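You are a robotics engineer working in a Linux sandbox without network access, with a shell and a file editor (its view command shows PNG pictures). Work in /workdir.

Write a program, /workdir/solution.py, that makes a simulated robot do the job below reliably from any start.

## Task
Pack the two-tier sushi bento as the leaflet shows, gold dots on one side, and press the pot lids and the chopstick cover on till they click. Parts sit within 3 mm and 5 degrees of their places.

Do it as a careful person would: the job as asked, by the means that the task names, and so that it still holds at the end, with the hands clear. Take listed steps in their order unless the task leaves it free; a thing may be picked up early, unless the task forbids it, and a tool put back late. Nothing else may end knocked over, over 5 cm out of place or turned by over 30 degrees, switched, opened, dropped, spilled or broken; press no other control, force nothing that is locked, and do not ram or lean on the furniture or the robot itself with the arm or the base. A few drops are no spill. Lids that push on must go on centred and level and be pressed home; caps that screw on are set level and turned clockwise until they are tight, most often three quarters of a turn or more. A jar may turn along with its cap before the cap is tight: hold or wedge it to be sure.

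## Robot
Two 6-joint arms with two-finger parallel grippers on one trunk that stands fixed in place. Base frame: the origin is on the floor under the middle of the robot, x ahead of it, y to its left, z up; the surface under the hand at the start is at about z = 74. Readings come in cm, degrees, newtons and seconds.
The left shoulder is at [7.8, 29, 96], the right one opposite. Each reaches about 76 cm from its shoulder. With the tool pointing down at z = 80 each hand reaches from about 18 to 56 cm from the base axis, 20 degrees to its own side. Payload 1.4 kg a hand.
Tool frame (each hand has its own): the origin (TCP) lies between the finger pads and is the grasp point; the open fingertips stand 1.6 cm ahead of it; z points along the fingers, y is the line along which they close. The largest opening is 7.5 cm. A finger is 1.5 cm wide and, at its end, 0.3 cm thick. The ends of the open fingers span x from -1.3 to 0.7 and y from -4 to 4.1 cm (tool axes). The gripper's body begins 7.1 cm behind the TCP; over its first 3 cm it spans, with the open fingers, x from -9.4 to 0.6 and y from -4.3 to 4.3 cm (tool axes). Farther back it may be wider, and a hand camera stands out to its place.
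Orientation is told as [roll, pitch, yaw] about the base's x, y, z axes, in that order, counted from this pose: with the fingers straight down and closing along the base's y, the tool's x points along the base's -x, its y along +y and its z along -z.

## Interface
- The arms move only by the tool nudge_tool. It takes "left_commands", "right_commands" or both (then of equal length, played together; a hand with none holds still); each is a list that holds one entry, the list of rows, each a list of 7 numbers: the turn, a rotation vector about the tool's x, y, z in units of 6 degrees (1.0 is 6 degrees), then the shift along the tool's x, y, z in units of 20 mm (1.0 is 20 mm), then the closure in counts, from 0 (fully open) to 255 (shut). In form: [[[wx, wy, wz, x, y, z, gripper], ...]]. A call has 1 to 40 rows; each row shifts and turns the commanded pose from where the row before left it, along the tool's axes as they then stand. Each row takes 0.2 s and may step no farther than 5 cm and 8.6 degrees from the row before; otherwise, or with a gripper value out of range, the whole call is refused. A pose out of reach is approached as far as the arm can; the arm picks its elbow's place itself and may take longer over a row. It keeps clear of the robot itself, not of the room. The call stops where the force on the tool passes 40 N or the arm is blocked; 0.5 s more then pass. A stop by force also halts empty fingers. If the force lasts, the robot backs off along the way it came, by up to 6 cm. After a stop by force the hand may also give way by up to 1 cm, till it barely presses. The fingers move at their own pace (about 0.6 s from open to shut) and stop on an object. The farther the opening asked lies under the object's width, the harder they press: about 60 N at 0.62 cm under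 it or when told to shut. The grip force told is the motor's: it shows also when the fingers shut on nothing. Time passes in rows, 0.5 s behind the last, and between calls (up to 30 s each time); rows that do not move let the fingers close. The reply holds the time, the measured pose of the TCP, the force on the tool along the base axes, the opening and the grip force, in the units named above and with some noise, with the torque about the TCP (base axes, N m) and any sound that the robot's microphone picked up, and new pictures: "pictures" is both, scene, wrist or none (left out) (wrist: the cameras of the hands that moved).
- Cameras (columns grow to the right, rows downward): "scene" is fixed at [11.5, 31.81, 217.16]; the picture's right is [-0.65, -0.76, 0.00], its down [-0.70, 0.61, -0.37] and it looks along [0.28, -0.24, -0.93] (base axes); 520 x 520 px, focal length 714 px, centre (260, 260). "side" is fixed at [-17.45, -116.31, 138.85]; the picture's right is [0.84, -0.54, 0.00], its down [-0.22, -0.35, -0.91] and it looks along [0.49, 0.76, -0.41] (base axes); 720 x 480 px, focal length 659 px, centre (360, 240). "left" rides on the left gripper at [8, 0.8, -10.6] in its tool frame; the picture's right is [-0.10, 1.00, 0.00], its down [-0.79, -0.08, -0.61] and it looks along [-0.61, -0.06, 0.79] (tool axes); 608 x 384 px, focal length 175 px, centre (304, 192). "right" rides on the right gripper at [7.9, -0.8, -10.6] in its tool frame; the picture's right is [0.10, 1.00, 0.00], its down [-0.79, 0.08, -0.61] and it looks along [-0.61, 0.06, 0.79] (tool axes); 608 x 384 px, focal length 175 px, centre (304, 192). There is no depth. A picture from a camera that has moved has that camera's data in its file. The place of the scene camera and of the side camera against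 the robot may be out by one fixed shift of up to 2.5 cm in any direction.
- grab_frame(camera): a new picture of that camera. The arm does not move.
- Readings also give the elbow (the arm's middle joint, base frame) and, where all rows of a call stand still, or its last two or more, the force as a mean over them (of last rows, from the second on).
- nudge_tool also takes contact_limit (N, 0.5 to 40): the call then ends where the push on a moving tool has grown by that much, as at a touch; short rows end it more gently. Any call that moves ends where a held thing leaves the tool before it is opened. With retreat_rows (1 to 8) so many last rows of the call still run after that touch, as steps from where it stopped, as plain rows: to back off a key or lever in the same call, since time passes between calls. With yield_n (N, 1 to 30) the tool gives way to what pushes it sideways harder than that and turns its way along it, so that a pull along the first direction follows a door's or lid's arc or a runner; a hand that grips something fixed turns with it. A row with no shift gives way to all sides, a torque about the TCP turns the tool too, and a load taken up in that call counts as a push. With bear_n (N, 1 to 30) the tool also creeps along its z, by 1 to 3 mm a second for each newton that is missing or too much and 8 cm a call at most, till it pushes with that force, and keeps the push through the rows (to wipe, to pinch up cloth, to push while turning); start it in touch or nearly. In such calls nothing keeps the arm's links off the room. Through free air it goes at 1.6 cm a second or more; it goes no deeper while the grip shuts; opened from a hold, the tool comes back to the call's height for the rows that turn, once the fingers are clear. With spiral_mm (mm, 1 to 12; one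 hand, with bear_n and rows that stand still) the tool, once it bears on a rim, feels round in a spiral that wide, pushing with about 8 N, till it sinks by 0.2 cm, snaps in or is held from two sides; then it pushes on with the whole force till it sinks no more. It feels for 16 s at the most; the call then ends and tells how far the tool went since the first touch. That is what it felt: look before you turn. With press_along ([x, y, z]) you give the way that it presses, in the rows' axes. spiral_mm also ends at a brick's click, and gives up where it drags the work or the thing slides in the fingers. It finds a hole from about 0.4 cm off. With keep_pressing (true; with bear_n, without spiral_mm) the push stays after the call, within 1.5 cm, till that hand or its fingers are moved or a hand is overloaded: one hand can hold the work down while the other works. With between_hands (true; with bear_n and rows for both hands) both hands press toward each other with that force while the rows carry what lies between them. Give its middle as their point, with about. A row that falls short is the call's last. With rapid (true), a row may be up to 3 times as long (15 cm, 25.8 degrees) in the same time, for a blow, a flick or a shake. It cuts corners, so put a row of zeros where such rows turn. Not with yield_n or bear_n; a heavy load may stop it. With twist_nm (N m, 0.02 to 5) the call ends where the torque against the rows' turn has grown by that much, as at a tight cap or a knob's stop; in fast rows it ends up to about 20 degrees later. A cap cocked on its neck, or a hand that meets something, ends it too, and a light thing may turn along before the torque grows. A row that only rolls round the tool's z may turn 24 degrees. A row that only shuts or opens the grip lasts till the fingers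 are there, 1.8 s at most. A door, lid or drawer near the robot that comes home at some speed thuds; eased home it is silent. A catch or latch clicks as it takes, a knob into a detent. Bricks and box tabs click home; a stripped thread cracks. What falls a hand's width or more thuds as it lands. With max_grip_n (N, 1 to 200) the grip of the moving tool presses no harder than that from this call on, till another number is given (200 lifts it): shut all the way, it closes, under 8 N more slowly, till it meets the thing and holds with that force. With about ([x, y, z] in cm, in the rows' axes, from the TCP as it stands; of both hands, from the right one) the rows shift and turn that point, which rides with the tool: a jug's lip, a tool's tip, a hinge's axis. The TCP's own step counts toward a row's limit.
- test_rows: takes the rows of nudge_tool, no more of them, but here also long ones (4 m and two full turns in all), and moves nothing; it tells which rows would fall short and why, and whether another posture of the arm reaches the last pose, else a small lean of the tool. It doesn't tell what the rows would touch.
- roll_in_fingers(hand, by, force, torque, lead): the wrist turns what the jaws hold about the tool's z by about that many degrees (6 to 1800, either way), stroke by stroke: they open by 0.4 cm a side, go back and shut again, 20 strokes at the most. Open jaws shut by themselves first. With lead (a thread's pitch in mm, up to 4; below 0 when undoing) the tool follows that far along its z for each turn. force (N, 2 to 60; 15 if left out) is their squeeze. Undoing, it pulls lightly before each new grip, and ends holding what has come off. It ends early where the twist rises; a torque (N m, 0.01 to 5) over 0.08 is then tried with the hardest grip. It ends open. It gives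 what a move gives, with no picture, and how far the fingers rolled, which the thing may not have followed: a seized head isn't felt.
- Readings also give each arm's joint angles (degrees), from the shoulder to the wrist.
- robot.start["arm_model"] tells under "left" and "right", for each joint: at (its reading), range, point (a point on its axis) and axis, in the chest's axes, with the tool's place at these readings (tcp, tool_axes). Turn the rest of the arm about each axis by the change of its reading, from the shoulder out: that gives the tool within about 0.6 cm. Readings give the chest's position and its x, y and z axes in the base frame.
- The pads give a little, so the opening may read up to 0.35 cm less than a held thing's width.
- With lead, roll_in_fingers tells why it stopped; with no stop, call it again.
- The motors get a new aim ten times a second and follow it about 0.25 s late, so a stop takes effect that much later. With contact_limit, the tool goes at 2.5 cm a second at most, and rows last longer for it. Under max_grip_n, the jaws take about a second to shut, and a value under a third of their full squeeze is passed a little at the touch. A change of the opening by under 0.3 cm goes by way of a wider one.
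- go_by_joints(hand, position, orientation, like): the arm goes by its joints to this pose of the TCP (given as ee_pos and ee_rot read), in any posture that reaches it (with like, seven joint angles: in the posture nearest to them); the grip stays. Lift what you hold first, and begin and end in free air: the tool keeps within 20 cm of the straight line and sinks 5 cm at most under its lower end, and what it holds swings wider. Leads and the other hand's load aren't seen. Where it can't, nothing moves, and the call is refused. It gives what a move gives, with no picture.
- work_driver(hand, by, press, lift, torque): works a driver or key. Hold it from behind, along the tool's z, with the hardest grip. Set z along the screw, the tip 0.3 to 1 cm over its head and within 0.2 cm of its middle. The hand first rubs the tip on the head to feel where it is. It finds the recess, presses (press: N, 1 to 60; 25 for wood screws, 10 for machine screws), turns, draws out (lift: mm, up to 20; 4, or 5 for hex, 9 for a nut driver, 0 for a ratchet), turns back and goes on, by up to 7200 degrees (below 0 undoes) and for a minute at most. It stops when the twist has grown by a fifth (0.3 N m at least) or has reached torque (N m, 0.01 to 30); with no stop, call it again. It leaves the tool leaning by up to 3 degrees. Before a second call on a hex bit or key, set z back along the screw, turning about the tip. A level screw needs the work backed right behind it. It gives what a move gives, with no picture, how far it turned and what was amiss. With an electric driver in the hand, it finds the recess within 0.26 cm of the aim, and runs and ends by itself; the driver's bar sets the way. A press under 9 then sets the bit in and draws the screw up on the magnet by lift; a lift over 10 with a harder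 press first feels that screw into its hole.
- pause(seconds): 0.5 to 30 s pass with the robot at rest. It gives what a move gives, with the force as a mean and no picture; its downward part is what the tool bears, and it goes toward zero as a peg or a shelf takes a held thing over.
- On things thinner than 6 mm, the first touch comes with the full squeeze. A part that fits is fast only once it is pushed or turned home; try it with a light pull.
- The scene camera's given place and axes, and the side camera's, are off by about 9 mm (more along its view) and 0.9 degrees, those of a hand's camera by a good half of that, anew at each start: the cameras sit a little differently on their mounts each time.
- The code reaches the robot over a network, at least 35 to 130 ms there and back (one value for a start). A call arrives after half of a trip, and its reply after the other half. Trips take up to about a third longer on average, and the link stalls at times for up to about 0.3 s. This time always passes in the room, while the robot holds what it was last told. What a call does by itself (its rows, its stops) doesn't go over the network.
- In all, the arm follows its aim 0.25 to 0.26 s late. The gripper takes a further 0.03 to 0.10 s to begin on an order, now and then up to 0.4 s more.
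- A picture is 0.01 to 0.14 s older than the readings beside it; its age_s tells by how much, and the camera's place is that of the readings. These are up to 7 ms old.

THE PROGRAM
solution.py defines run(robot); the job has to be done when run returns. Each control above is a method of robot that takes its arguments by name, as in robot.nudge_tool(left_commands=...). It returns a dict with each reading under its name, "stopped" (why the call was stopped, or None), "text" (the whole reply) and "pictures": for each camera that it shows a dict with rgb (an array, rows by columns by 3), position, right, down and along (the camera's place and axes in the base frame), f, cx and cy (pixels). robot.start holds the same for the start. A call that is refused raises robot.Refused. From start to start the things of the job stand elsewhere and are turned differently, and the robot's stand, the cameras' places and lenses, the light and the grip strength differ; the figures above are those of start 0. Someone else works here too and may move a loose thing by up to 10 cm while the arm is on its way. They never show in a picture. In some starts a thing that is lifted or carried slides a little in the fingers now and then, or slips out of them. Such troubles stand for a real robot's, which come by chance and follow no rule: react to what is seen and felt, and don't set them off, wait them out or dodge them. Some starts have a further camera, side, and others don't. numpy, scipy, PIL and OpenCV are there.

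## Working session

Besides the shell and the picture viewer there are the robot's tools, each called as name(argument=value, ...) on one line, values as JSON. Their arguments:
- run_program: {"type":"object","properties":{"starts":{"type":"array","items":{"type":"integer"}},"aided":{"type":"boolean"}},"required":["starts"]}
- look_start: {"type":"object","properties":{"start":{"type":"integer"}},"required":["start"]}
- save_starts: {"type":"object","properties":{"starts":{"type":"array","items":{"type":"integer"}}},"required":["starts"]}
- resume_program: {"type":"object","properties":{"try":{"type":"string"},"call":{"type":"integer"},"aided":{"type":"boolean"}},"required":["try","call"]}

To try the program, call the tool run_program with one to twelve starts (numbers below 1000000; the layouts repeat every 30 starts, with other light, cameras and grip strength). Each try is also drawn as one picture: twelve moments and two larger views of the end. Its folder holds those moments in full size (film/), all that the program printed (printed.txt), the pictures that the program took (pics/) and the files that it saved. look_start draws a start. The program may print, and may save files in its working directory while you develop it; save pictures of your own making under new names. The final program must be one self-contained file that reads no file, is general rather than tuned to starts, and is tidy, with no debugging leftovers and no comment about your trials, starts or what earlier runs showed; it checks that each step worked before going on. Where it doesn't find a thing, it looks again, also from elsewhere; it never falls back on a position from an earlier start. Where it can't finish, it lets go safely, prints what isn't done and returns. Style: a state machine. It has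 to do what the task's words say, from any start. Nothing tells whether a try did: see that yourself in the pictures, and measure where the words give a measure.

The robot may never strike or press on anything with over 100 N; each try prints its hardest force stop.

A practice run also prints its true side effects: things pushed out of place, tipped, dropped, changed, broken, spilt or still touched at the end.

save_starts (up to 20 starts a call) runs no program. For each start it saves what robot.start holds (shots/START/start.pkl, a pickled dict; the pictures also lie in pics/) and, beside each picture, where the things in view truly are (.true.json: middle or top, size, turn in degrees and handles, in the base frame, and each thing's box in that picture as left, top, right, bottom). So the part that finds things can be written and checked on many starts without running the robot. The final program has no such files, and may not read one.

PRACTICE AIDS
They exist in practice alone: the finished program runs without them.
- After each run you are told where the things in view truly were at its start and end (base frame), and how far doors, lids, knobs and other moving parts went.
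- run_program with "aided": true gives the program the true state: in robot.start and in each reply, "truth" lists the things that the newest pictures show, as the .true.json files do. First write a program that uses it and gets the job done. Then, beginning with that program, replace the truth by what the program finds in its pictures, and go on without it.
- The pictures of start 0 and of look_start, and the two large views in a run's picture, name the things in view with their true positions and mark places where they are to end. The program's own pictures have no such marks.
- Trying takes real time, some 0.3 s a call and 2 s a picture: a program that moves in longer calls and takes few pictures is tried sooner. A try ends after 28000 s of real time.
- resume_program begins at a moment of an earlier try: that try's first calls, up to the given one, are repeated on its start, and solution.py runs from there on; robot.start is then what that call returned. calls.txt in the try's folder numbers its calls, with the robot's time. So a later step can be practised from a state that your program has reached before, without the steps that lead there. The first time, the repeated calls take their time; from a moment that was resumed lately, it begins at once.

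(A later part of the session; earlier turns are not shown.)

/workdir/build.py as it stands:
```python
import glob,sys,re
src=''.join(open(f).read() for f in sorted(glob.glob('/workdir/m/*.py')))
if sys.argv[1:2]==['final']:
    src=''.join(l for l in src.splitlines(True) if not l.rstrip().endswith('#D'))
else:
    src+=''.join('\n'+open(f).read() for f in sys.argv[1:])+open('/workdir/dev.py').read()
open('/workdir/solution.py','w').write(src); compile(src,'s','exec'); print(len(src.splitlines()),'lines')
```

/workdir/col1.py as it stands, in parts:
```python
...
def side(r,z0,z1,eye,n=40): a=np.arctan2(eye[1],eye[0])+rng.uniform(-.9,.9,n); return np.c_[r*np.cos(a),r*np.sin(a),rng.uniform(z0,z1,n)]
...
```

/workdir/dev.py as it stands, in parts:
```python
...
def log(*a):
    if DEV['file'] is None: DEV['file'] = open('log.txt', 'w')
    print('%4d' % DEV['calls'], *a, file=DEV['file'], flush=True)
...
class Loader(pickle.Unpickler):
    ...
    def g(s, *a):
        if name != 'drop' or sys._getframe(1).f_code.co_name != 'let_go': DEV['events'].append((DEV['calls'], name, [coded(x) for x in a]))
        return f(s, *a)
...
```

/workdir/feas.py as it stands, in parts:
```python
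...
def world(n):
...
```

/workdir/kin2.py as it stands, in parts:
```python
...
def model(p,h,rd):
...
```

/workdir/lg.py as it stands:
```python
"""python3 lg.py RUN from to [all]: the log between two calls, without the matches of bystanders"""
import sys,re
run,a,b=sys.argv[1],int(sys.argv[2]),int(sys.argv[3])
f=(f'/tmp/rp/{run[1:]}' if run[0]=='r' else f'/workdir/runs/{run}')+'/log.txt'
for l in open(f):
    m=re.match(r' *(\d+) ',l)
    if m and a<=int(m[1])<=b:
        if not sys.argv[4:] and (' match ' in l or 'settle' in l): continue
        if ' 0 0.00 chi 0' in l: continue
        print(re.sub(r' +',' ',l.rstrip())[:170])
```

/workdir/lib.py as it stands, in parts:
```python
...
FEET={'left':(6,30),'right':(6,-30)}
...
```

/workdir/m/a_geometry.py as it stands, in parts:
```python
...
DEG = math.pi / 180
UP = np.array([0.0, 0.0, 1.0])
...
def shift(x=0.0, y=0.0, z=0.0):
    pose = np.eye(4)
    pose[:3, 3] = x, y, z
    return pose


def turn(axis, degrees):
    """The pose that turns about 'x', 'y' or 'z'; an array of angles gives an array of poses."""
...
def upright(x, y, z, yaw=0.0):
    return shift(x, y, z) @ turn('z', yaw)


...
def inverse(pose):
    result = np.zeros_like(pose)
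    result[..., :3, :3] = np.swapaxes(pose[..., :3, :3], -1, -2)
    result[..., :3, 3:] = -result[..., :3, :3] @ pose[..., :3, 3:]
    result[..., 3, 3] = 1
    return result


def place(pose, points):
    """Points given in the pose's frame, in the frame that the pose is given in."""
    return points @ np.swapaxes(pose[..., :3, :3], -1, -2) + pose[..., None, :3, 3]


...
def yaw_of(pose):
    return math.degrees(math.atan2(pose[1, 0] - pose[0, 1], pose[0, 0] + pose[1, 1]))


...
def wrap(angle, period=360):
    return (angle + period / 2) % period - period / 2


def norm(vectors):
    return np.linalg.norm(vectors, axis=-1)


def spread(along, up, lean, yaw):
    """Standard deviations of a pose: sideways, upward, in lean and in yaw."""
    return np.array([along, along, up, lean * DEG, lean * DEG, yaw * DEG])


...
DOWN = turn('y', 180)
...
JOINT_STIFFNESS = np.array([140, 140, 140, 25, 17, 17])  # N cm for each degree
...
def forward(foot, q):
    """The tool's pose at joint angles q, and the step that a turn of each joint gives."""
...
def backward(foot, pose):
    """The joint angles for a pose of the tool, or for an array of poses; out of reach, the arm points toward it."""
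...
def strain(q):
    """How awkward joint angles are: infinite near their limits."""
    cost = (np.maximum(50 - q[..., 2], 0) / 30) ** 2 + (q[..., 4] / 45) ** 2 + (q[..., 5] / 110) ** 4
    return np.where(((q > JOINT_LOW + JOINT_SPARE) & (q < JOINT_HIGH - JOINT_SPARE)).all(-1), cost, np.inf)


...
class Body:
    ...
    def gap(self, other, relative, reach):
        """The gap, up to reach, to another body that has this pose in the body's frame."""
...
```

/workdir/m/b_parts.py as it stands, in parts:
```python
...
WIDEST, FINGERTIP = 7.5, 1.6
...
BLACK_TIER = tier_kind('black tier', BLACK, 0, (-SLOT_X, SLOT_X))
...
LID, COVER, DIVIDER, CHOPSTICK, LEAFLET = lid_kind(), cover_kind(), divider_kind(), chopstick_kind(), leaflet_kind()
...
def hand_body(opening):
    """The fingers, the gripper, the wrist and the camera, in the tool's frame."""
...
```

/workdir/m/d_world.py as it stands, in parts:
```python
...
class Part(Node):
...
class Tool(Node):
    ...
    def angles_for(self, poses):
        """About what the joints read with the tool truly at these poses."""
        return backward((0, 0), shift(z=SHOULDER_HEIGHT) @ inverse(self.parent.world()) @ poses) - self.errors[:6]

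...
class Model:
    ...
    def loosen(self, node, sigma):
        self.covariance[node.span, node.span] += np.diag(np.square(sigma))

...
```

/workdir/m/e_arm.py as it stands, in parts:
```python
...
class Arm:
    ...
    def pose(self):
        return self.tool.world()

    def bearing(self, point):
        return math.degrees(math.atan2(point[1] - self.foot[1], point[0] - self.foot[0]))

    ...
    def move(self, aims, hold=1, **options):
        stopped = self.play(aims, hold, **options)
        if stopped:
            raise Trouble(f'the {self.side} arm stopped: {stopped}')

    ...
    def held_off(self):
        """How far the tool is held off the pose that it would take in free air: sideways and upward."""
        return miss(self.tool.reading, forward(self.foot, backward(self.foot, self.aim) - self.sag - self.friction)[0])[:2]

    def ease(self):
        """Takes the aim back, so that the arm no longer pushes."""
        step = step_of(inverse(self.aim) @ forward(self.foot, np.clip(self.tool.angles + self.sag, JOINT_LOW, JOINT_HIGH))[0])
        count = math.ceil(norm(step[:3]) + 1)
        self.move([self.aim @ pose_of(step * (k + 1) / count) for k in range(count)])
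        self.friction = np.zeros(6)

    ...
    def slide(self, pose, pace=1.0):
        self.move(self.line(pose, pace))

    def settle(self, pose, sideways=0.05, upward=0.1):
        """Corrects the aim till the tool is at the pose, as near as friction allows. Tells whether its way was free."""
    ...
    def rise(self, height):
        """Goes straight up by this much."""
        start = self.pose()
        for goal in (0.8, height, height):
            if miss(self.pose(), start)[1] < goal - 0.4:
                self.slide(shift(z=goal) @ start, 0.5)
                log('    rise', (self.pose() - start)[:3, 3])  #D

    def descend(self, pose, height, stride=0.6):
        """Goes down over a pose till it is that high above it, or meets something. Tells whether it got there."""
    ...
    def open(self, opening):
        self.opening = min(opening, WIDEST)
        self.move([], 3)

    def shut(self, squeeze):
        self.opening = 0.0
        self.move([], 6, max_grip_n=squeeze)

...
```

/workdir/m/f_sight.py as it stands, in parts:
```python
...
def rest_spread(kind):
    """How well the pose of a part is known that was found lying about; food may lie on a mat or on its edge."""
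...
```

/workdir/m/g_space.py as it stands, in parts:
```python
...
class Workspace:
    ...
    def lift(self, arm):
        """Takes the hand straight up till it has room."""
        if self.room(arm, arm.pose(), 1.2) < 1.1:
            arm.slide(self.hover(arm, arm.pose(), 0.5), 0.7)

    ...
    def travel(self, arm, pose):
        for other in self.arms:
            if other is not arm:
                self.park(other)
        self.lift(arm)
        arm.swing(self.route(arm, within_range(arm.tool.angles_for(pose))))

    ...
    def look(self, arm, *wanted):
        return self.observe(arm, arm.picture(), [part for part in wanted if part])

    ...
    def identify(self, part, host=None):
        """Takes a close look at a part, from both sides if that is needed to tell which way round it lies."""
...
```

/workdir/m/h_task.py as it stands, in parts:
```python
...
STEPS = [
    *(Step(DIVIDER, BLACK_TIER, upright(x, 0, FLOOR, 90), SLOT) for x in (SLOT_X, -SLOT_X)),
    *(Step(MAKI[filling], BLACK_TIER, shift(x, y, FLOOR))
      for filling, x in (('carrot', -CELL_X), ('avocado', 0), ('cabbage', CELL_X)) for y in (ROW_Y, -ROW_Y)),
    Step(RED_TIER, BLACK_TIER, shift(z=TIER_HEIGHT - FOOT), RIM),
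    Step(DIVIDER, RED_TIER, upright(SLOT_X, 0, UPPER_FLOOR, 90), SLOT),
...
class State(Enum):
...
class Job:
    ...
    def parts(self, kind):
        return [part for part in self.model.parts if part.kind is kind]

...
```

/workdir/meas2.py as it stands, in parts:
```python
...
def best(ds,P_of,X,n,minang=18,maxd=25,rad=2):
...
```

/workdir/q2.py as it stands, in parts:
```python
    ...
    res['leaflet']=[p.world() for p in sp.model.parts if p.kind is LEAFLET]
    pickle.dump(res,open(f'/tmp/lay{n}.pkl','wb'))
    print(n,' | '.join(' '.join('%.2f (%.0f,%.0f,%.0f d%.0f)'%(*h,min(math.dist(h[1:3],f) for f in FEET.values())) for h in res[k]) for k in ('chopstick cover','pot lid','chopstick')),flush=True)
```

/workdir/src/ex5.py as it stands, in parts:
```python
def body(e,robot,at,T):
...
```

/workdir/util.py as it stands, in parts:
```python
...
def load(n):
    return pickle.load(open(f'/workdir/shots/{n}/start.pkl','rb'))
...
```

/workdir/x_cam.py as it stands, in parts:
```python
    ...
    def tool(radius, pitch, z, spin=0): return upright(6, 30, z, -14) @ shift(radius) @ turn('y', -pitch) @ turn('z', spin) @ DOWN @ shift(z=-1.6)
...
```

```bash
cd /workdir && export OMP_NUM_THREADS=1 && cat > q3.py <<'E'
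from feas import *
import sys
def fam(lean0,yaw0):
    G=[]
    for x in (0,-3,3,-5,5,-7,7):
      for pitch in (10,20,26,31,36,41,46):
        for lean in {0,-lean0/2,lean0/2,-lean0,lean0}:
          for yaw in {0,-yaw0,yaw0}:
            T=upright(x,0,0.15,yaw)@turn('x',lean)@turn('y',-pitch)@DOWN@shift(z=-FINGERTIP)
            T=shift(z=4.9/2*abs(T[2,1])+0.6*math.sin(pitch*DEG))@T
            G.append((x,pitch,lean,yaw,T))
    return G
for yaw in (0,15,20,25,30):
    print(yaw,['%.2f'%COVER.body.gap(hand_body(7.5),upright(0,0,0.15+.6*math.sin(p*DEG),yaw)@turn('y',-p)@DOWN@shift(z=-FINGERTIP),2) for p in (10,20,31,41)])
for n in map(int,sys.argv[1:]):
    sp=world(n); P=sp.model.parts; get=lambda k:[p for p in P if p.kind is k]
    res=pickle.load(open(f'/tmp/lay{n}.pkl','rb')); h=res['chopstick cover'][0]
    if h[0]<.5 or not res['leaflet']: continue
    c=Part(sp.model,COVER,upright(h[1],h[2],74,h[3]),rest_spread(COVER))
    for L in res['leaflet']: Part(sp.model,LEAFLET,L,rest_spread(LEAFLET))
    B=get(BLACK_TIER)[0].world()
    def pick():
      out=''
      for leans,yaws in ((12,0),(12,15),(12,25),(0,25),(0,35),(0,45)):
        G=fam(leans,yaws); best=(-99,None)
        T=np.array([g[-1] for g in G]); T=np.concatenate([c.world()@T,c.world()@turn('z',180)@T])
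        for a in sp.arms:
            q=a.tool.angles_for(T); q2=a.tool.angles_for(shift(z=3)@T); ok=np.isfinite(strain(q)+strain(q2))
            for k in np.argsort(-q[:,2]):
                if ok[k] and q[k,2]>best[0]:
                    gaps,above=sp.gaps(hand_body(6.8),T[k],.6,(c,))
                    if gaps.min()>.3 and above>-.3: best=(q[k,2],a.side[0]+str(G[k%len(G)][:4]).replace(' ','').replace('.0','')); break
        out+=' %.0f%s'%best if best[1] else ' -'
      return out
    print(n,'d%.0f'%min(math.dist(h[1:3],f) for f in FEET.values()),'early',pick(),flush=True)
E
python q3.py 0 1 2 3 7 16 18 26 28; sed -n 104,148p m/a_geometry.py
```

```text
0 ['1.40', '1.40', '1.40', '1.40']
15 ['0.76', '0.85', '0.76', '0.66']
20 ['0.59', '0.60', '0.57', '0.46']
25 ['0.43', '0.45', '0.32', '0.19']
30 ['0.16', '0.27', '0.13', '0.02']
0 d61 early  - - - - - 46r(7,46,0,-45)
1 d60 early  - - - - - 30r(7,36,0,45)
2 d61 early  - - - - - 28r(3,36,0,-45)
3 d57 early  42r(-7,20,-12,0) 42r(-7,20,-12,0) 42r(-7,20,-12,0) 35r(-7,31,0,-25) 44r(-7,31,0,-35) 51r(-7,31,0,-45)
7 d61 early  40r(-7,31,-12,0) 56r(0,46,-12,-15) 63r(-5,41,-12,-25) 52r(-3,46,0,-25) 49r(-7,36,0,-35) 44r(-7,31,0,-45)
16 d62 early  - 23r(7,46,-12,-15) 40r(5,46,-12,-25) - - 25r(-3,46,0,45)
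18 d62 early  - - - - - -
26 d57 early  38r(0,31,12,0) 52r(7,36,12,15) 59r(5,36,12,25) 33r(-7,36,0,25) 46r(-7,36,0,35) 63r(-3,41,0,45)
28 d61 early  39r(-7,46,-12,0) 53r(-5,41,-12,-15) 50r(-7,31,-12,-25) 49r(-5,46,0,-25) 33r(-7,31,0,-35) 36r(-5,31,0,-45)

DOWN = turn('y', 180)
SHOULDER_OUT, SHOULDER_HEIGHT = 2.0, 96.0
UPPER_ARM, FOREARM, WRIST = 26.4, 25.224, 7.39
HAND = np.array([4.4, 0.0, 16.64])
JOINT_LOW, JOINT_HIGH = np.array([-110, -60, 9, -72, -86, -117]), np.array([110, 116, 150, 100.5, 86, 117])
JOINT_SPARE = np.array([0, 2, 4, 2, 5, 5])
JOINT_STIFFNESS = np.array([140, 140, 140, 25, 17, 17])  # N cm for each degree
JOINT_FRICTION = np.array([0, 0.4, 0.2, 0.25, 0.15, 0.1])  # degrees by which a moving joint trails


def forward(foot, q):
    """The tool's pose at joint angles q, and the step that a turn of each joint gives."""
    links = [(shift(*foot, SHOULDER_HEIGHT), 'z', q[0]), (shift(SHOULDER_OUT), 'y', q[1]),
             (shift(z=UPPER_ARM), 'y', q[2]), (shift(z=FOREARM), 'y', q[3]),
             (shift(z=WRIST) @ DOWN, 'x', q[4]), (np.eye(4), 'z', q[5])]
    pose, twists = np.eye(4), []
    for link, axis, angle in links:
        pose = pose @ link @ turn(axis, angle)
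        direction = pose[:3, 'xyz'.index(axis)]
        twists.append(np.r_[np.cross(pose[:3, 3], direction), direction])
    return pose @ DOWN @ shift(*HAND), np.array(twists).T


def backward(foot, pose):
    """The joint angles for a pose of the tool, or for an array of poses; out of reach, the arm points toward it."""
    wrist = pose[..., :3, 3] - pose[..., :3, :3] @ HAND
    dx, dy = wrist[..., 0] - foot[0], wrist[..., 1] - foot[1]
    azimuth = np.degrees(np.arctan2(dy, dx))
    local = turn('z', -azimuth) @ pose
    tilt = np.degrees(np.arctan2(local[..., 0, 2], -local[..., 2, 2]))
    side = np.degrees(np.arcsin(np.clip(local[..., 1, 2], -1, 1)))
    rest = turn('x', -side) @ turn('y', tilt) @ local @ DOWN
    spin = np.degrees(np.arctan2(rest[..., 1, 0], rest[..., 0, 0]))
    out = np.hypot(dx, dy) - SHOULDER_OUT - WRIST * np.sin(tilt * DEG)
    up = wrist[..., 2] - SHOULDER_HEIGHT + WRIST * np.cos(tilt * DEG)
    bend = (out ** 2 + up ** 2 - UPPER_ARM ** 2 - FOREARM ** 2) / (2 * UPPER_ARM * FOREARM)
    elbow = np.arccos(np.clip(bend, -1, math.cos(JOINT_LOW[2] * DEG)))
    shoulder = np.arctan2(out, up) - np.arctan2(FOREARM * np.sin(elbow), UPPER_ARM + FOREARM * np.cos(elbow))
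    return np.stack([azimuth, shoulder / DEG, elbow / DEG, 180 - tilt - (shoulder + elbow) / DEG, side, spin], -1)


def within_range(q):
    return np.clip(q, JOINT_LOW + JOINT_SPARE * [0, 0.5, 0, 0.5, 0.5, 0.5], JOINT_HIGH - JOINT_SPARE / 2)
```

```bash
cd /workdir && cat > x_drag.py <<'E'


def hook(job, state):
    if state.name != 'CHOOSE':
        return state
    sp = job.space; c = job.parts(COVER)[0]; arm = sp.right
    for pitch, spin, lead, sign in ((32, 0, 0.5, 1), (32, 0, 1.2, -1), (25, 90, 0.6, 1), (25, 45, 0.6, -1), (25, -45, 0.6, 1)):
      try:
        sp.identify(c); before = c.world()
        point = place(c.world(), np.array([[0, 0, 2.1]]))[0]
        tool = upright(*point, arm.bearing(point)) @ turn('y', -pitch) @ turn('z', spin) @ DOWN @ shift(z=-FINGERTIP)
        log('EXP', pitch, spin, lead, arm.tool.angles_for(tool), sp.gaps(hand_body(0), tool, 2, (c,))[0].min())
        if sp.gaps(hand_body(0), tool, 2, (c,))[0].min() < 0.4 or not np.isfinite(strain(arm.tool.angles_for(tool))): continue
        sp.lift(arm); arm.shut(20); sp.travel(arm, shift(z=3) @ tool); arm.descend(tool, -1.0, 0.4)
        way = c.world()[:2, 0]; way = way * np.sign(way[1]) * sign; p0 = arm.pose()
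        for stride in (0, .6, .6, .6, .6, .6):
            arm.slide(shift(*way * stride, arm.held_off()[1] - lead) @ arm.pose(), 0.3)
            log('  dragged', (arm.pose() - p0)[:3, 3], arm.held_off())
        d = (arm.pose() - p0)[:3, 3]
        arm.ease(); arm.rise(2.5)
        c.pose = shift(*way * 1.5) @ c.pose; job.model.loosen(c, spread(1.5, 0, 0, 6))
        ok = sp.identify(c)
        print(pitch, spin, lead, 'hand', d, 'cover', (c.world() - before)[:3, 3], ok)
      except Trouble as e: print(pitch, spin, e)
    job.placed = [True] * len(STEPS)
    return State.FINISH
E
python build.py x_drag.py; python lg.py 023_start6 100 182 | grep -v "route\|swing\|rise" | cut -c1-125 | head -75
```

```text
2371 lines
 100 descend 3.49 aside 0.04 held 0.04 0.14 [-0.9, -1.2, 4.3]
 101 ends 0 -0.2 0.51 1.12 0.72/1.15
 101 snap 31 ['divider', 'black tier'] [True, True]
 101 TRUTH divider [ 0.04 0.06 -0.25] yaw 0.5 lean 0.2/1 rel [ 0.22 0.11 -0.26]
 101 TRUTH black tier [-0.18 -0.06 0.01] yaw 0.6 lean 0.1/0
 101 align 3.35: 0.06 3.49 0.3
 102 descend 3.47 aside 0.07 held 0.10 0.42 [0.2, 0.0, 5.8]
 103 descend 3.46 aside 0.02 held 0.12 0.72 [-0.6, -0.7, 7.6]
 105 descend 3.47 aside 0.04 held 0.05 0.61 [-0.1, 0.1, 7.6]
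 106 descend 3.25 aside 0.09 held 0.12 1.00 [-1.0, -0.7, 10.4]
 108 snap 32 ['divider', 'black tier'] [True, True]
 108 TRUTH divider [ 0.16 0. -0.16] yaw 0.6 lean 0.6/3 rel [ 0.33 0.06 -0.17]
 108 TRUTH black tier [-0.17 -0.06 0.01] yaw 0.6 lean 0.1/0
 108 seated? [0. 0.] [ 0.09 -0.01 3.38 0.07 0.5 -0. ] 0
 110 ends 0 -0.2 0.58 1.24 0.81/1.14
 110 snap 33 ['divider', 'black tier'] [True, True]
 110 TRUTH divider [ 0.06 0.05 -0.17] yaw 0.7 lean 0.9/3 rel [ 0.23 0.09 -0.19]
 110 TRUTH black tier [-0.17 -0.05 0.01] yaw 0.6 lean 0.1/0
 110 align 3.35: 0.20 4.06 0.8
 111 descend 3.46 aside 0.08 held 0.12 -0.04 [0.4, 0.4, 0.0]
 117 ends 0 -0.2 0.51 1.13 0.73/1.05
 117 snap 34 ['divider', 'black tier'] [True, True]
 117 TRUTH divider [ 0.12 0.06 -0.15] yaw 0.6 lean 0.4/1 rel [ 0.28 0.11 -0.16]
 117 TRUTH black tier [-0.16 -0.04 0.01] yaw 0.6 lean 0.1/0
 117 align 3.35: 0.10 3.49 0.5
 122 ends 0 -0.2 0.53 1.17 0.75/1.06
 122 snap 35 ['divider', 'black tier'] [True, True]
 122 TRUTH divider [ 0.11 0.07 -0.22] yaw -0.1 lean 0.5/2 rel [ 0.27 0.12 -0.23]
 122 TRUTH black tier [-0.16 -0.05 0.01] yaw 0.6 lean 0.1/0
 122 seated? [0. 0.09] [ 0.05 0.15 3.42 -0.04 0.44 0.27] 0
 124 ends 0 -0.1 0.47 1.06 0.70/1.02
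 124 snap 36 ['divider', 'black tier'] [True, True]
 124 TRUTH divider [ 0.11 -0.01 -0.2 ] yaw -0.1 lean 0.6/2 rel [ 0.28 0.03 -0.22]
 124 TRUTH black tier [-0.16 -0.04 0.01] yaw 0.6 lean 0.1/0
 124 align 3.35: 0.25 4.14 0.6
 125 descend 3.55 aside 0.15 held 0.13 -0.02 [0.3, 0.4, 1.3]
 126 descend 3.43 aside 0.06 held 0.06 0.08 [-0.1, 0.1, 3.0]
 127 ends 0 -0.2 0.59 1.19 0.80/1.12
 127 snap 37 ['divider', 'black tier'] [True, True]
 127 TRUTH divider [ 0.1 0.03 -0.18] yaw 0.8 lean 0.2/1 rel [ 0.26 0.08 -0.2 ]
 127 TRUTH black tier [-0.16 -0.05 0.01] yaw 0.6 lean 0.1/0
 127 align 3.35: 0.12 3.46 0.3
 131 descend 3.43 aside 0.01 held 0.24 0.65 [-0.1, -0.1, 8.7]
 132 descend 3.41 aside 0.01 held 0.26 0.93 [-1.7, -0.7, 10.4]
 134 descend 3.42 aside 0.02 held 0.06 0.62 [-0.1, -0.1, 8.0]
 135 descend 3.13 aside 0.14 held 0.21 0.93 [-0.4, -0.8, 11.2]
 137 ends 0 -0.2 0.47 1.09 0.68/1.02
 137 snap 38 ['divider', 'black tier'] [True, True]
 137 TRUTH divider [ 0.13 0.02 -0.1 ] yaw 0.5 lean 0.8/4 rel [ 0.28 0.06 -0.11]
 137 TRUTH black tier [-0.15 -0.04 0.01] yaw 0.6 lean 0.1/0
 137 seated? [ 0. -0.09] [ 0.15 -0. 3.24 0.52 0.45 -0.11] 0
 139 snap 39 ['divider', 'black tier'] [True, True]
 139 TRUTH divider [ 0.17 0.01 -0.07] yaw 0.5 lean 1.4/4 rel [ 0.32 0.05 -0.08]
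 139 TRUTH black tier [-0.14 -0.04 0.01] yaw 0.6 lean 0.1/0
 139 align 3.35: 0.20 3.87 1.3
 140 descend 3.54 aside 0.18 held 0.21 0.03 [0.3, 1.2, -0.6]
 141 descend 3.36 aside 0.07 held 0.16 0.03 [-0.4, -0.4, 0.0]
 146 ends 0 -0.2 0.47 1.07 0.67/1.04
 146 snap 40 ['divider', 'black tier'] [True, True]
 146 TRUTH divider [ 0.19 0.01 -0.07] yaw 0.7 lean 1.1/3 rel [ 0.33 0.06 -0.08]
 146 TRUTH black tier [-0.15 -0.05 0.01] yaw 0.6 lean 0.1/0
 146 align 3.35: 0.11 3.37 1.0
 154 descend 3.35 aside 0.13 held 0.64 1.00 [-1.1, 0.0, 10.5]
 155 descend 3.17 aside 0.19 held 0.80 1.13 [-1.6, -0.1, 11.1]
 156 descend 2.99 aside 0.26 held 1.06 1.25 [-1.0, -1.1, 10.1]
 157 descend 2.75 aside 0.34 held 1.32 1.28 [-0.7, -0.4, 8.3]
 158 descend 2.47 aside 0.43 held 1.72 1.59 [-0.9, -1.0, 13.3]
 160 snap 41 ['divider', 'black tier'] [True, True]
 160 TRUTH divider [ 0.39 -0. 0.09] yaw -0.6 lean 1.2/12 rel [0.53 0.04 0.07]
 160 TRUTH black tier [-0.15 -0.04 0.01] yaw 0.6 lean 0.1/0
 160 seated? [0. 0.18] [ 0.53 0.16 2.63 1.12 -0.18 -1.13] 0
 163 snap 42 ['divider', 'black tier'] [True, True]
 163 TRUTH divider [ 0.4 -0.04 0.28] yaw -0.9 lean 2.0/12 rel [ 0.54 -0. 0.26]
 163 TRUTH black tier [-0.14 -0.04 0.01] yaw 0.6 lean 0.1/0
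 163 align 3.35: 0.58 4.11 2.4
```

run_program(starts=[6,20], aided=true)

```text
start 6: the program ran to its end; ended at 342 s after 175 calls; force stops 0; side effects: none; picture: runs/024_start6/film.png
truly, at the start (base frame, cm): black bento tier middle [42.5, -15.1, 76.1], turned -84.0 degrees; red bento tier middle [55.8, -51.9, 76.4], turned 107.0 degrees; bento divider middle [28.6, 18.6, 75.9], turned -85.0 degrees; bento divider middle [31.7, 18.9, 75.9], turned -85.0 degrees; bento divider middle [34.9, 19.1, 75.9], turned -85.0 degrees; carrot maki middle [21.7, 2.8, 75.3], turned -60.0 degrees; carrot maki middle [34.7, 1.4, 75.8], turned 101.0 degrees; avocado maki middle [61.9, 24.9, 75.3], turned -35.0 degrees; avocado maki middle [28.9, 34.1, 75.3], turned -46.0 degrees; cabbage maki middle [48.8, 24.6, 75.9], turned -90.0 degrees; cabbage maki middle [71.4, 15.3, 75.3], turned 105.0 degrees; rice paper roll middle [57.6, 0.3, 75.9], turned -137.0 degrees; rice ball middle [49.1, 33.6, 75.3], turned -150.0 degrees; peanut sauce pot middle [22.5, -35.9, 75.1], turned 14.0 degrees; chilli sauce pot middle [26.4, -55.7, 75.1], turned 62.0 degrees; bento lid middle [33.7, -41.5, 75.2], turned -89.0 degrees
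truly, at the end (base frame, cm): black bento tier middle [49.3, -20.3, 76.1], turned -85.0 degrees; red bento tier middle [55.8, -51.9, 76.4], turned 107.0 degrees; bento divider middle [28.6, 18.6, 75.9], turned -85.0 degrees; bento divider middle [31.7, 18.9, 75.9], turned -85.0 degrees; bento divider middle [34.9, 19.1, 75.9], turned -85.0 degrees; carrot maki middle [21.7, 2.8, 75.3], turned -60.0 degrees; carrot maki middle [34.7, 1.4, 75.8], turned 101.0 degrees; avocado maki middle [61.9, 24.9, 75.3], turned -35.0 degrees; avocado maki middle [28.9, 34.1, 75.3], turned -46.0 degrees; cabbage maki middle [48.8, 24.6, 75.9], turned -90.0 degrees; cabbage maki middle [71.4, 15.3, 75.3], turned 105.0 degrees; rice paper roll middle [57.6, 0.3, 75.9], turned -137.0 degrees; rice ball middle [49.1, 33.6, 75.3], turned -150.0 degrees; peanut sauce pot middle [22.5, -35.9, 75.1], turned 14.0 degrees; chilli sauce pot middle [26.4, -55.7, 75.1], turned 62.0 degrees; bento lid middle [33.7, -41.5, 75.2], turned -89.0 degrees
32 0 0.5 hand [ 0.69  2.9  -0.08] cover [ 0.66  0.42 -0.01] True
32 0 1.2 hand [ 0.82 -2.11 -0.01] cover [ 0.91 -0.84 -0.01] True
25 90 0.6 hand [ 0.51  2.64 -0.06] cover [0.78 0.97 0.  ] True
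25 45 0.6 hand [ 0.31 -2.5  -0.16] cover [ 0.22 -0.51 -0.  ] True
25 -45 0.6 hand [ 0.34  2.97 -0.09] cover [0.55 0.97 0.  ] True

start 20: the program ran to its end; ended at 355 s after 177 calls; force stops 0; side effects: none; picture: runs/024_start20/film.png
truly, at the start (base frame, cm): black bento tier middle [40.8, -25.0, 76.1], turned -88.0 degrees; red bento tier middle [52.2, -53.2, 76.4], turned 80.0 degrees; bento divider middle [26.5, 10.2, 75.9], turned -98.0 degrees; bento divider middle [29.7, 9.8, 75.9], turned -98.0 degrees; bento divider middle [32.9, 9.3, 75.9], turned -98.0 degrees; carrot maki middle [55.4, 7.3, 75.9], turned -129.0 degrees; carrot maki middle [32.8, 25.3, 75.3], turned 45.0 degrees; avocado maki middle [39.6, 9.3, 75.6], turned 121.0 degrees; avocado maki middle [50.9, 17.8, 75.6], turned 61.0 degrees; cabbage maki middle [66.0, 7.6, 75.3], turned -67.0 degrees; cabbage maki middle [66.8, 14.2, 75.3], turned -157.0 degrees; rice paper roll middle [41.2, 19.3, 75.5], turned -37.0 degrees; rice ball middle [28.2, -8.5, 75.7], turned -67.0 degrees; peanut sauce pot middle [25.8, -63.1, 75.1], turned -178.0 degrees; chilli sauce pot middle [23.0, -43.4, 75.1], turned 120.0 degrees; bento lid middle [35.1, -49.4, 75.2], turned -92.0 degrees
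truly, at the end (base frame, cm): black bento tier middle [40.8, -25.0, 76.1], turned -88.0 degrees; red bento tier middle [52.2, -53.2, 76.4], turned 80.0 degrees; bento divider middle [26.5, 10.2, 75.9], turned -98.0 degrees; bento divider middle [29.7, 9.8, 75.9], turned -98.0 degrees; bento divider middle [32.9, 9.3, 75.9], turned -98.0 degrees; carrot maki middle [55.4, 7.3, 75.9], turned -129.0 degrees; carrot maki middle [32.8, 25.3, 75.3], turned 45.0 degrees; avocado maki middle [39.6, 9.3, 75.6], turned 121.0 degrees; avocado maki middle [50.9, 17.8, 75.6], turned 61.0 degrees; cabbage maki middle [66.0, 7.6, 75.3], turned -67.0 degrees; cabbage maki middle [66.8, 14.2, 75.3], turned -157.0 degrees; rice paper roll middle [41.2, 19.3, 75.5], turned -37.0 degrees; rice ball middle [28.2, -8.5, 75.7], turned -67.0 degrees; peanut sauce pot middle [25.8, -63.1, 75.1], turned -178.0 degrees; chilli sauce pot middle [23.0, -43.4, 75.1], turned 120.0 degrees; bento lid middle [35.1, -49.4, 75.2], turned -92.0 degrees
32 0 0.5 hand [ 1.01  2.57 -0.03] cover [ 0.77  0.81 -0.  ] True
32 0 1.2 hand [ 0.5  -2.42 -0.13] cover [ 0.42 -1.44 -0.  ] True
25 90 0.6 hand [ 0.82  2.71 -0.14] cover [ 0.68  0.73 -0.  ] True
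25 45 0.6 hand [ 0.08 -2.59  0.02] cover [ 0.64 -0.99  0.  ] True
25 -45 0.6 hand [ 0.93  2.47 -0.03] cover [1.13 0.9  0.  ] True
```

```bash
cd /workdir && cat > x_drag.py <<'E'


def stroke(self, way, force, pace):
    start, aims = self.tool.reading, []
    count = math.ceil(norm(way) / pace)
    for k in [-1, 0] + list(range(1, count + 1)):
        pose = shift(*way * max(k, 0) / count) @ start
        angles = backward(self.foot, pose)
        load = force * (0.5 if k < 0 else 1) * (np.r_[way / norm(way), 0] * 0.6 * (k > 0) - UP)
        torques = forward(self.foot, angles)[1].T @ np.r_[load, np.cross((pose @ shift(z=FINGERTIP))[:3, 3], load)]
        aims.append(forward(self.foot, angles + self.sag + torques / JOINT_STIFFNESS)[0])
    self.move(aims, 2)


def hook(job, state):
    if state.name != 'CHOOSE':
        return state
    sp = job.space; c = job.parts(COVER)[0]; arm = sp.right; sign = 1
    for pitch, spin, opening, force, pace in ((25, 90, 0, 4, .1), (25, 90, 0, 10, .1), (25, 90, 0, 10, .3), (25, 90, 0, 10, 1.0), (25, 90, 0, 4, 1.0), (32, 0, 0, 10, .3), (32, 0, 0, 10, 1.0), (20, 90, 3.2, 6, .3), (20, 90, 3.2, 6, 1.0)):
      try:
        sign = -sign
        sp.identify(c); before = c.world()
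        point = place(c.world(), np.array([[0, 0, 2.1]]))[0]
        tool = upright(*point, arm.bearing(point) if not opening else wrap(yaw_of(c.world()) + 90, 180)) @ turn('y', -pitch) @ turn('z', spin) @ DOWN @ shift(z=-FINGERTIP)
        if opening: tool = tool @ shift(y=-np.sign(tool[2, 1]) * (opening / 2 + 0.6)); tool[2, 3] += 0.0
        log('EXP', pitch, spin, arm.tool.angles_for(tool), sp.gaps(hand_body(opening), tool, 2, (c,)))
        if sp.gaps(hand_body(opening), tool, 2, (c,))[0].min() < 0.4 or not np.isfinite(strain(arm.tool.angles_for(tool))): continue
        sp.lift(arm)
        arm.open(opening) if opening else arm.shut(20)
        sp.travel(arm, shift(z=3) @ tool); sp.look(arm, c); arm.settle(shift(z=2.5) @ tool, .15, .3); arm.descend(tool, -1.0, 0.4)
        job.model.loosen(c, spread(.3, 0, 0, 2)); sp.look(arm, c); mid = c.world()
        way = c.world()[:2, 0]; way = way * np.sign(way[1]) * sign; p0 = arm.pose()
        stroke(arm, way * 3, force, pace)
        f = arm.reply['right_force']
        d = (arm.pose() - p0)[:3, 3]
        arm.ease(); arm.rise(2.5)
        c.pose = shift(*way * 1.5) @ c.pose; job.model.loosen(c, spread(1.5, 0, 0, 6))
        ok = sp.identify(c)
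        print(pitch, spin, opening, force, pace, 'hand', d, 'cover', (mid - before)[:2, 3], (c.world() - mid)[:2, 3], '%.0f' % (yaw_of(inverse(mid) @ c.world())), f, ok)
      except Trouble as e: print(pitch, spin, e)
    job.placed = [True] * len(STEPS)
    return State.FINISH
E
python build.py x_drag.py
```

```text
2387 lines
```

run_program(starts=[20], aided=true)

```text
start 20: the program ran to its end; ended at 540 s after 263 calls; force stops 0; side effects: none; picture: runs/025_start20/film.png
truly, at the start (base frame, cm): black bento tier middle [40.8, -25.0, 76.1], turned -88.0 degrees; red bento tier middle [52.2, -53.2, 76.4], turned 80.0 degrees; bento divider middle [26.5, 10.2, 75.9], turned -98.0 degrees; bento divider middle [29.7, 9.8, 75.9], turned -98.0 degrees; bento divider middle [32.9, 9.3, 75.9], turned -98.0 degrees; carrot maki middle [55.4, 7.3, 75.9], turned -129.0 degrees; carrot maki middle [32.8, 25.3, 75.3], turned 45.0 degrees; avocado maki middle [39.6, 9.3, 75.6], turned 121.0 degrees; avocado maki middle [50.9, 17.8, 75.6], turned 61.0 degrees; cabbage maki middle [66.0, 7.6, 75.3], turned -67.0 degrees; cabbage maki middle [66.8, 14.2, 75.3], turned -157.0 degrees; rice paper roll middle [41.2, 19.3, 75.5], turned -37.0 degrees; rice ball middle [28.2, -8.5, 75.7], turned -67.0 degrees; peanut sauce pot middle [25.8, -63.1, 75.1], turned -178.0 degrees; chilli sauce pot middle [23.0, -43.4, 75.1], turned 120.0 degrees; bento lid middle [35.1, -49.4, 75.2], turned -92.0 degrees
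truly, at the end (base frame, cm): black bento tier middle [40.8, -25.0, 76.1], turned -88.0 degrees; red bento tier middle [52.2, -53.2, 76.4], turned 80.0 degrees; bento divider middle [26.5, 10.2, 75.9], turned -98.0 degrees; bento divider middle [29.7, 9.8, 75.9], turned -98.0 degrees; bento divider middle [32.9, 9.3, 75.9], turned -98.0 degrees; carrot maki middle [55.4, 7.3, 75.9], turned -129.0 degrees; carrot maki middle [32.8, 25.3, 75.3], turned 45.0 degrees; avocado maki middle [39.6, 9.3, 75.6], turned 121.0 degrees; avocado maki middle [50.9, 17.8, 75.6], turned 61.0 degrees; cabbage maki middle [66.0, 7.6, 75.3], turned -67.0 degrees; cabbage maki middle [66.8, 14.2, 75.3], turned -157.0 degrees; rice paper roll middle [41.2, 19.3, 75.5], turned -37.0 degrees; rice ball middle [28.2, -8.5, 75.7], turned -67.0 degrees; peanut sauce pot middle [25.8, -63.1, 75.1], turned -178.0 degrees; chilli sauce pot middle [23.0, -43.4, 75.1], turned 120.0 degrees; bento lid middle [35.1, -49.4, 75.2], turned -92.0 degrees
25 90 0 4 0.1 hand [-0.47 -3.81 -0.1 ] cover [ 0.12 -0.03] [ 0.23 -3.48] -0 [1.2, 1.6, 2.5] True
25 90 0 10 0.1 hand [ 0.72  4.93 -0.27] cover [0.26 0.01] [1.16 4.48] 1 [-0.5, -2.1, 8.9] True
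25 90 0 10 0.3 hand [-0.73 -5.24 -0.23] cover [-0.03  0.05] [-0.24 -5.09] -2 [1.6, 2.9, 9.3] True
25 90 0 10 1.0 hand [ 0.56  5.35 -0.21] cover [0.13 0.04] [0.93 5.09] 2 [-1.5, -2.0, 7.8] True
25 90 0 4 1.0 hand [-0.12 -3.85 -0.09] cover [ 0.14 -0.06] [ 0.14 -3.72] -1 [1.5, 1.6, 3.1] True
32 0 0 10 0.3 hand [ 0.28  5.28 -0.24] cover [0.12 0.09] [0.6  5.02] 2 [0.0, -2.2, 8.3] True
32 0 0 10 1.0 hand [-0.17 -5.29 -0.24] cover [0.17 0.05] [ 0.02 -5.07] -1 [1.3, 2.9, 9.8] True
20 90 3.2 6 0.3 hand [ 0.4   4.03 -0.13] cover [0.03 0.06] [0.66 3.53] 2 [-1.7, -1.1, 5.5] True
20 90 3.2 6 1.0 hand [-0.15 -4.22 -0.09] cover [ 0.16 -0.11] [ 0.08 -4.16] -1 [1.1, 1.5, 5.1] True
```

```bash
cd /workdir && python lg.py 023_start9 38 50 all | grep -E "match (div|cab)|snap|found|TRUTH" | cut -c1-130; python lg.py 023_start9 552 560 all | grep -E "match (cab)|snap|found|TRUTH" | cut -c1-130;  python lg.py 023_start18 1066 1076 all | grep -E "match (div)|snap|found|TRUTH" | cut -c1-130
```

```text
 40 snap 18 ['black tier'] [True]
 40 TRUTH black tier [ 0.34 -0.39 0. ] yaw -0.6 lean 0.0/0
 43 match divider 99 0.00 chi 0 blur 9.9 [0. 0. 0. 0. 0. 0.]
 43 match divider 99 0.00 chi 0 blur 10.7 [0. 0. 0. 0. 0. 0.]
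 43 match divider 99 0.00 chi 0 blur 17.0 [0. 0. 0. 0. 0. 0.]
 43 match divider 99 0.00 chi 0 blur 37.9 [0. 0. 0. 0. 0. 0.]
 43 match divider 95 0.52 chi 12 blur 10.0 [-2.65 -0.48 0.06 3.7 -0.18 0.92]
 43 match divider 76 0.71 chi 11 blur 9.8 [-0.31 -0.5 0.01 5.16 0.39 -0.15]
 43 snap 19 ['divider'] [False]
 43 TRUTH divider [2.54 1.3 0.05] yaw 0.0 lean 0.0/0
 45 found divider [ 0.63 40.4 11.68 99. ]
 47 match divider 99 0.00 chi 0 blur 9.9 [0. 0. 0. 0. 0. 0.]
 47 match divider 99 0.00 chi 0 blur 10.7 [0. 0. 0. 0. 0. 0.]
 47 match divider 99 0.00 chi 0 blur 17.0 [0. 0. 0. 0. 0. 0.]
 47 match divider 99 0.00 chi 0 blur 38.0 [0. 0. 0. 0. 0. 0.]
 47 match divider 98 0.45 chi 0 blur 10.0 [-0. -0.39 -0.03 0.02 0.02 -0.23]
 47 match divider 82 0.89 chi 11 blur 9.9 [-0.35 -0.59 0.03 5.23 0.11 -0.19]
 47 match divider 79 0.95 chi 2 blur 10.7 [-0.25 -0.55 -0.01 6.21 -0.61 -0.3 ]
 47 snap 20 ['divider'] [False]
 47 TRUTH divider [2.1 1.08 0.05] yaw 0.0 lean 0.0/0
 552 snap 114 ['black tier', 'avocado maki'] [True, True]
 552 TRUTH black tier [ 0.28 -0.07 0.02] yaw -0.9 lean 0.2/0 rel [ 0.15 -0.05 -0.07]
 552 TRUTH avocado maki [ 0.13 -0.02 0.09] yaw -0.0 lean 1.1/0
 552 TRUTH avocado maki [ 0.13 -0.01 0.03] yaw -0.0 lean 0.2/0 rel [-0.14 0.06 0.01]
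 552 TRUTH black tier [ 0.28 -0.07 0.02] yaw -0.9 lean 0.2/0
 555 match cabbage maki 71 0.20 chi 2 blur 10.9 [-0.66 0.36 0.26 3.14 6.23 -0.87]
 555 match cabbage maki 72 0.17 chi 3 blur 11.7 [-1.04 0.46 0.6 1.48 6.53 -0.81]
 555 match cabbage maki 70 0.17 chi 1 blur 18.3 [-0.73 0.44 0.36 4.12 5.62 -3.83]
 555 match cabbage maki 70 0.20 chi 1 blur 40.4 [-0.82 0.18 0.14 7.43 9.04 24.64]
 555 snap 115 ['cabbage maki'] [False]
 555 TRUTH cabbage maki [ 3.03 1.73 -0.1 ] yaw -0.0 lean 0.0/15
 557 found cabbage maki [ 0.35 69.43 0.67 0. ]
 559 match cabbage maki 67 0.22 chi 2 blur 10.9 [ 0.38 0.27 -0.13 8.01 3.76 1.06]
 559 match cabbage maki 69 0.29 chi 1 blur 11.7 [ 0.13 0.37 0.28 6.54 -1.29 -2.69]
 559 match cabbage maki 70 0.28 chi 0 blur 18.3 [ 0.04 0.38 0.27 6.19 -0.77 -1.84]
 559 match cabbage maki 69 0.23 chi 2 blur 40.6 [ -1.04 0.97 0.29 4.07 16.61 -52.61]
 559 snap 116 ['cabbage maki'] [False]
 559 TRUTH cabbage maki [ 3.03 2.17 -0.1 ] yaw -0.0 lean 0.0/15
1068 snap 184 ['black tier', 'red tier'] [None, True]
1068 TRUTH black tier [ 0.21 -0.26 0.06] yaw -0.2 lean 0.1/0 rel [-0.11 0.09 -0.23]
1068 TRUTH red tier [ 0.32 -0.35 0.29] yaw -0.3 lean 0.2/0
1068 TRUTH red tier [ 0.22 -0.37 0.07] yaw -0.3 lean 0.1/0 rel [ 0.01 -0.11 0.02]
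1068 TRUTH black tier [ 0.21 -0.26 0.06] yaw -0.2 lean 0.1/0
1071 match divider 100 0.09 chi 6 blur 2.2 [ 0.06 0.28 -0.14 0.54 0.24 0.85]
1071 match divider 97 0.52 chi 20 blur 4.7 [ -0.51 0.34 -0.05 -13.1 0.3 4.48]
1071 match divider 98 0.56 chi 2 blur 14.0 [ -1.23 0.25 -0.03 -14.89 8.66 3.18]
1071 match divider 99 0.53 chi 1 blur 36.5 [-0.57 0.74 0.02 -9.63 0.83 4.68]
1071 snap 185 ['divider'] [False]
1071 TRUTH divider [ 1.17 -0.05 -0.03] yaw -4.8 lean 5.7/9
1073 found divider [ 0.36 38.64 18.94 96. ]
1075 match divider 98 0.37 chi 2 blur 9.4 [-0.19 0.19 -0.02 -2.13 0.22 1.33]
1075 match divider 98 0.50 chi 1 blur 10.2 [ 0.21 0.17 -0.07 -4.12 -1.11 1.21]
1075 match divider 98 0.60 chi 0 blur 16.6 [ 0.65 0.18 -0.01 -4.87 6.09 -0.13]
1075 match divider 95 0.62 chi 3 blur 37.5 [ 0.92 0.1 -0.35 -5.32 17.57 -2.63]
1075 snap 186 ['divider'] [False]
1075 TRUTH divider [ 0.54 -0.76 0.05] yaw -1.0 lean 0.0/9
```

```bash
cd /workdir && cat sv.py; python - <<'E'
import cv2,numpy as np
f=['023_start9/s115','023_start9/s019','023_start18/s185','023_start18/s186']
ims=[cv2.resize(cv2.imread(f'runs/{x}.jpg'),(851,538)) for x in f]
cv2.imwrite('v/a.png',np.vstack([np.hstack(ims[:2]),np.hstack(ims[2:])]))
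E
grep -n "snap.*\[\] \[\]" runs/023_start9/log.txt | head -3; grep "found" runs/023_start9/log.txt | head -22 | cut -c1-70 | tr -s ' ' | tr '\n' ';'
```

```text
import sys,cv2,numpy as np
from util import grid
run=sys.argv[1]; ims=[cv2.imread((f'/tmp/rp/{run[1:]}' if run[0]=='r' else f'/workdir/runs/{run}')+f'/s{int(n):03d}.jpg')[...,::-1] for n in sys.argv[2:]]
grid("a",ims,1 if len(ims)<2 else 2 if len(ims)<7 else 3,1 if len(ims)<2 else .7 if len(ims)<7 else .5)
97:  20   snap 9 [] []
2246: 705   snap 142 [] []
2251: 707   snap 143 [] []
 3 found leaflet [ 0.69 73.59 -37.86 -87.5 ]; 3 found black tier [ 0.82 43.32 -28.08 87. ]; 20 found lid [ 0.49 37.02 -54.18 96. ]; 20 found red tier [ 0.61 56.4 -54.6 96. ]; 20 found chopstick cover [ 0.68 62.9 -28.75 87. ]; 20 found divider [ 0.66 37.54 11.68 99. ]; 20 found divider [ 0.66 40.84 11.9 99. ]; 20 found divider [ 0.58 34.46 11.02 99. ]; 20 found carrot maki [ 0.54 47.43 -9.89 0. ]; 20 found carrot maki [ 0.47 47.43 16.51 0. ]; 20 found avocado maki [ 0.73 30.71 -14.07 0. ]; 20 found avocado maki [ 0.67 46.55 -1.75 0. ]; 20 found cabbage maki [ 0.44 48.31 8.15 0. ]; 20 found cabbage maki [ 0.34 69.43 0.23 0. ]; 20 found chilli pot [ 0.92 46.24 -74. 0. ]; 20 found peanut pot [ 0.19 46.9 -84.78 0. ]; 20 found pot lid [ 0.95 53.92 -68.96 0. ]; 20 found pot lid [ 0.95 66.02 -75.56 0. ]; 20 found rice paper roll [ 0.54 76.27 0.03 34.67]; 20 found rice ball [ 0.74 82.66 -9.2 350.72]; 20 found chopstick [ 0.62 35.81 -31.19 93. ]; 20 found chopstick [ 0.56 32.07 -30.97 93. ];
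```

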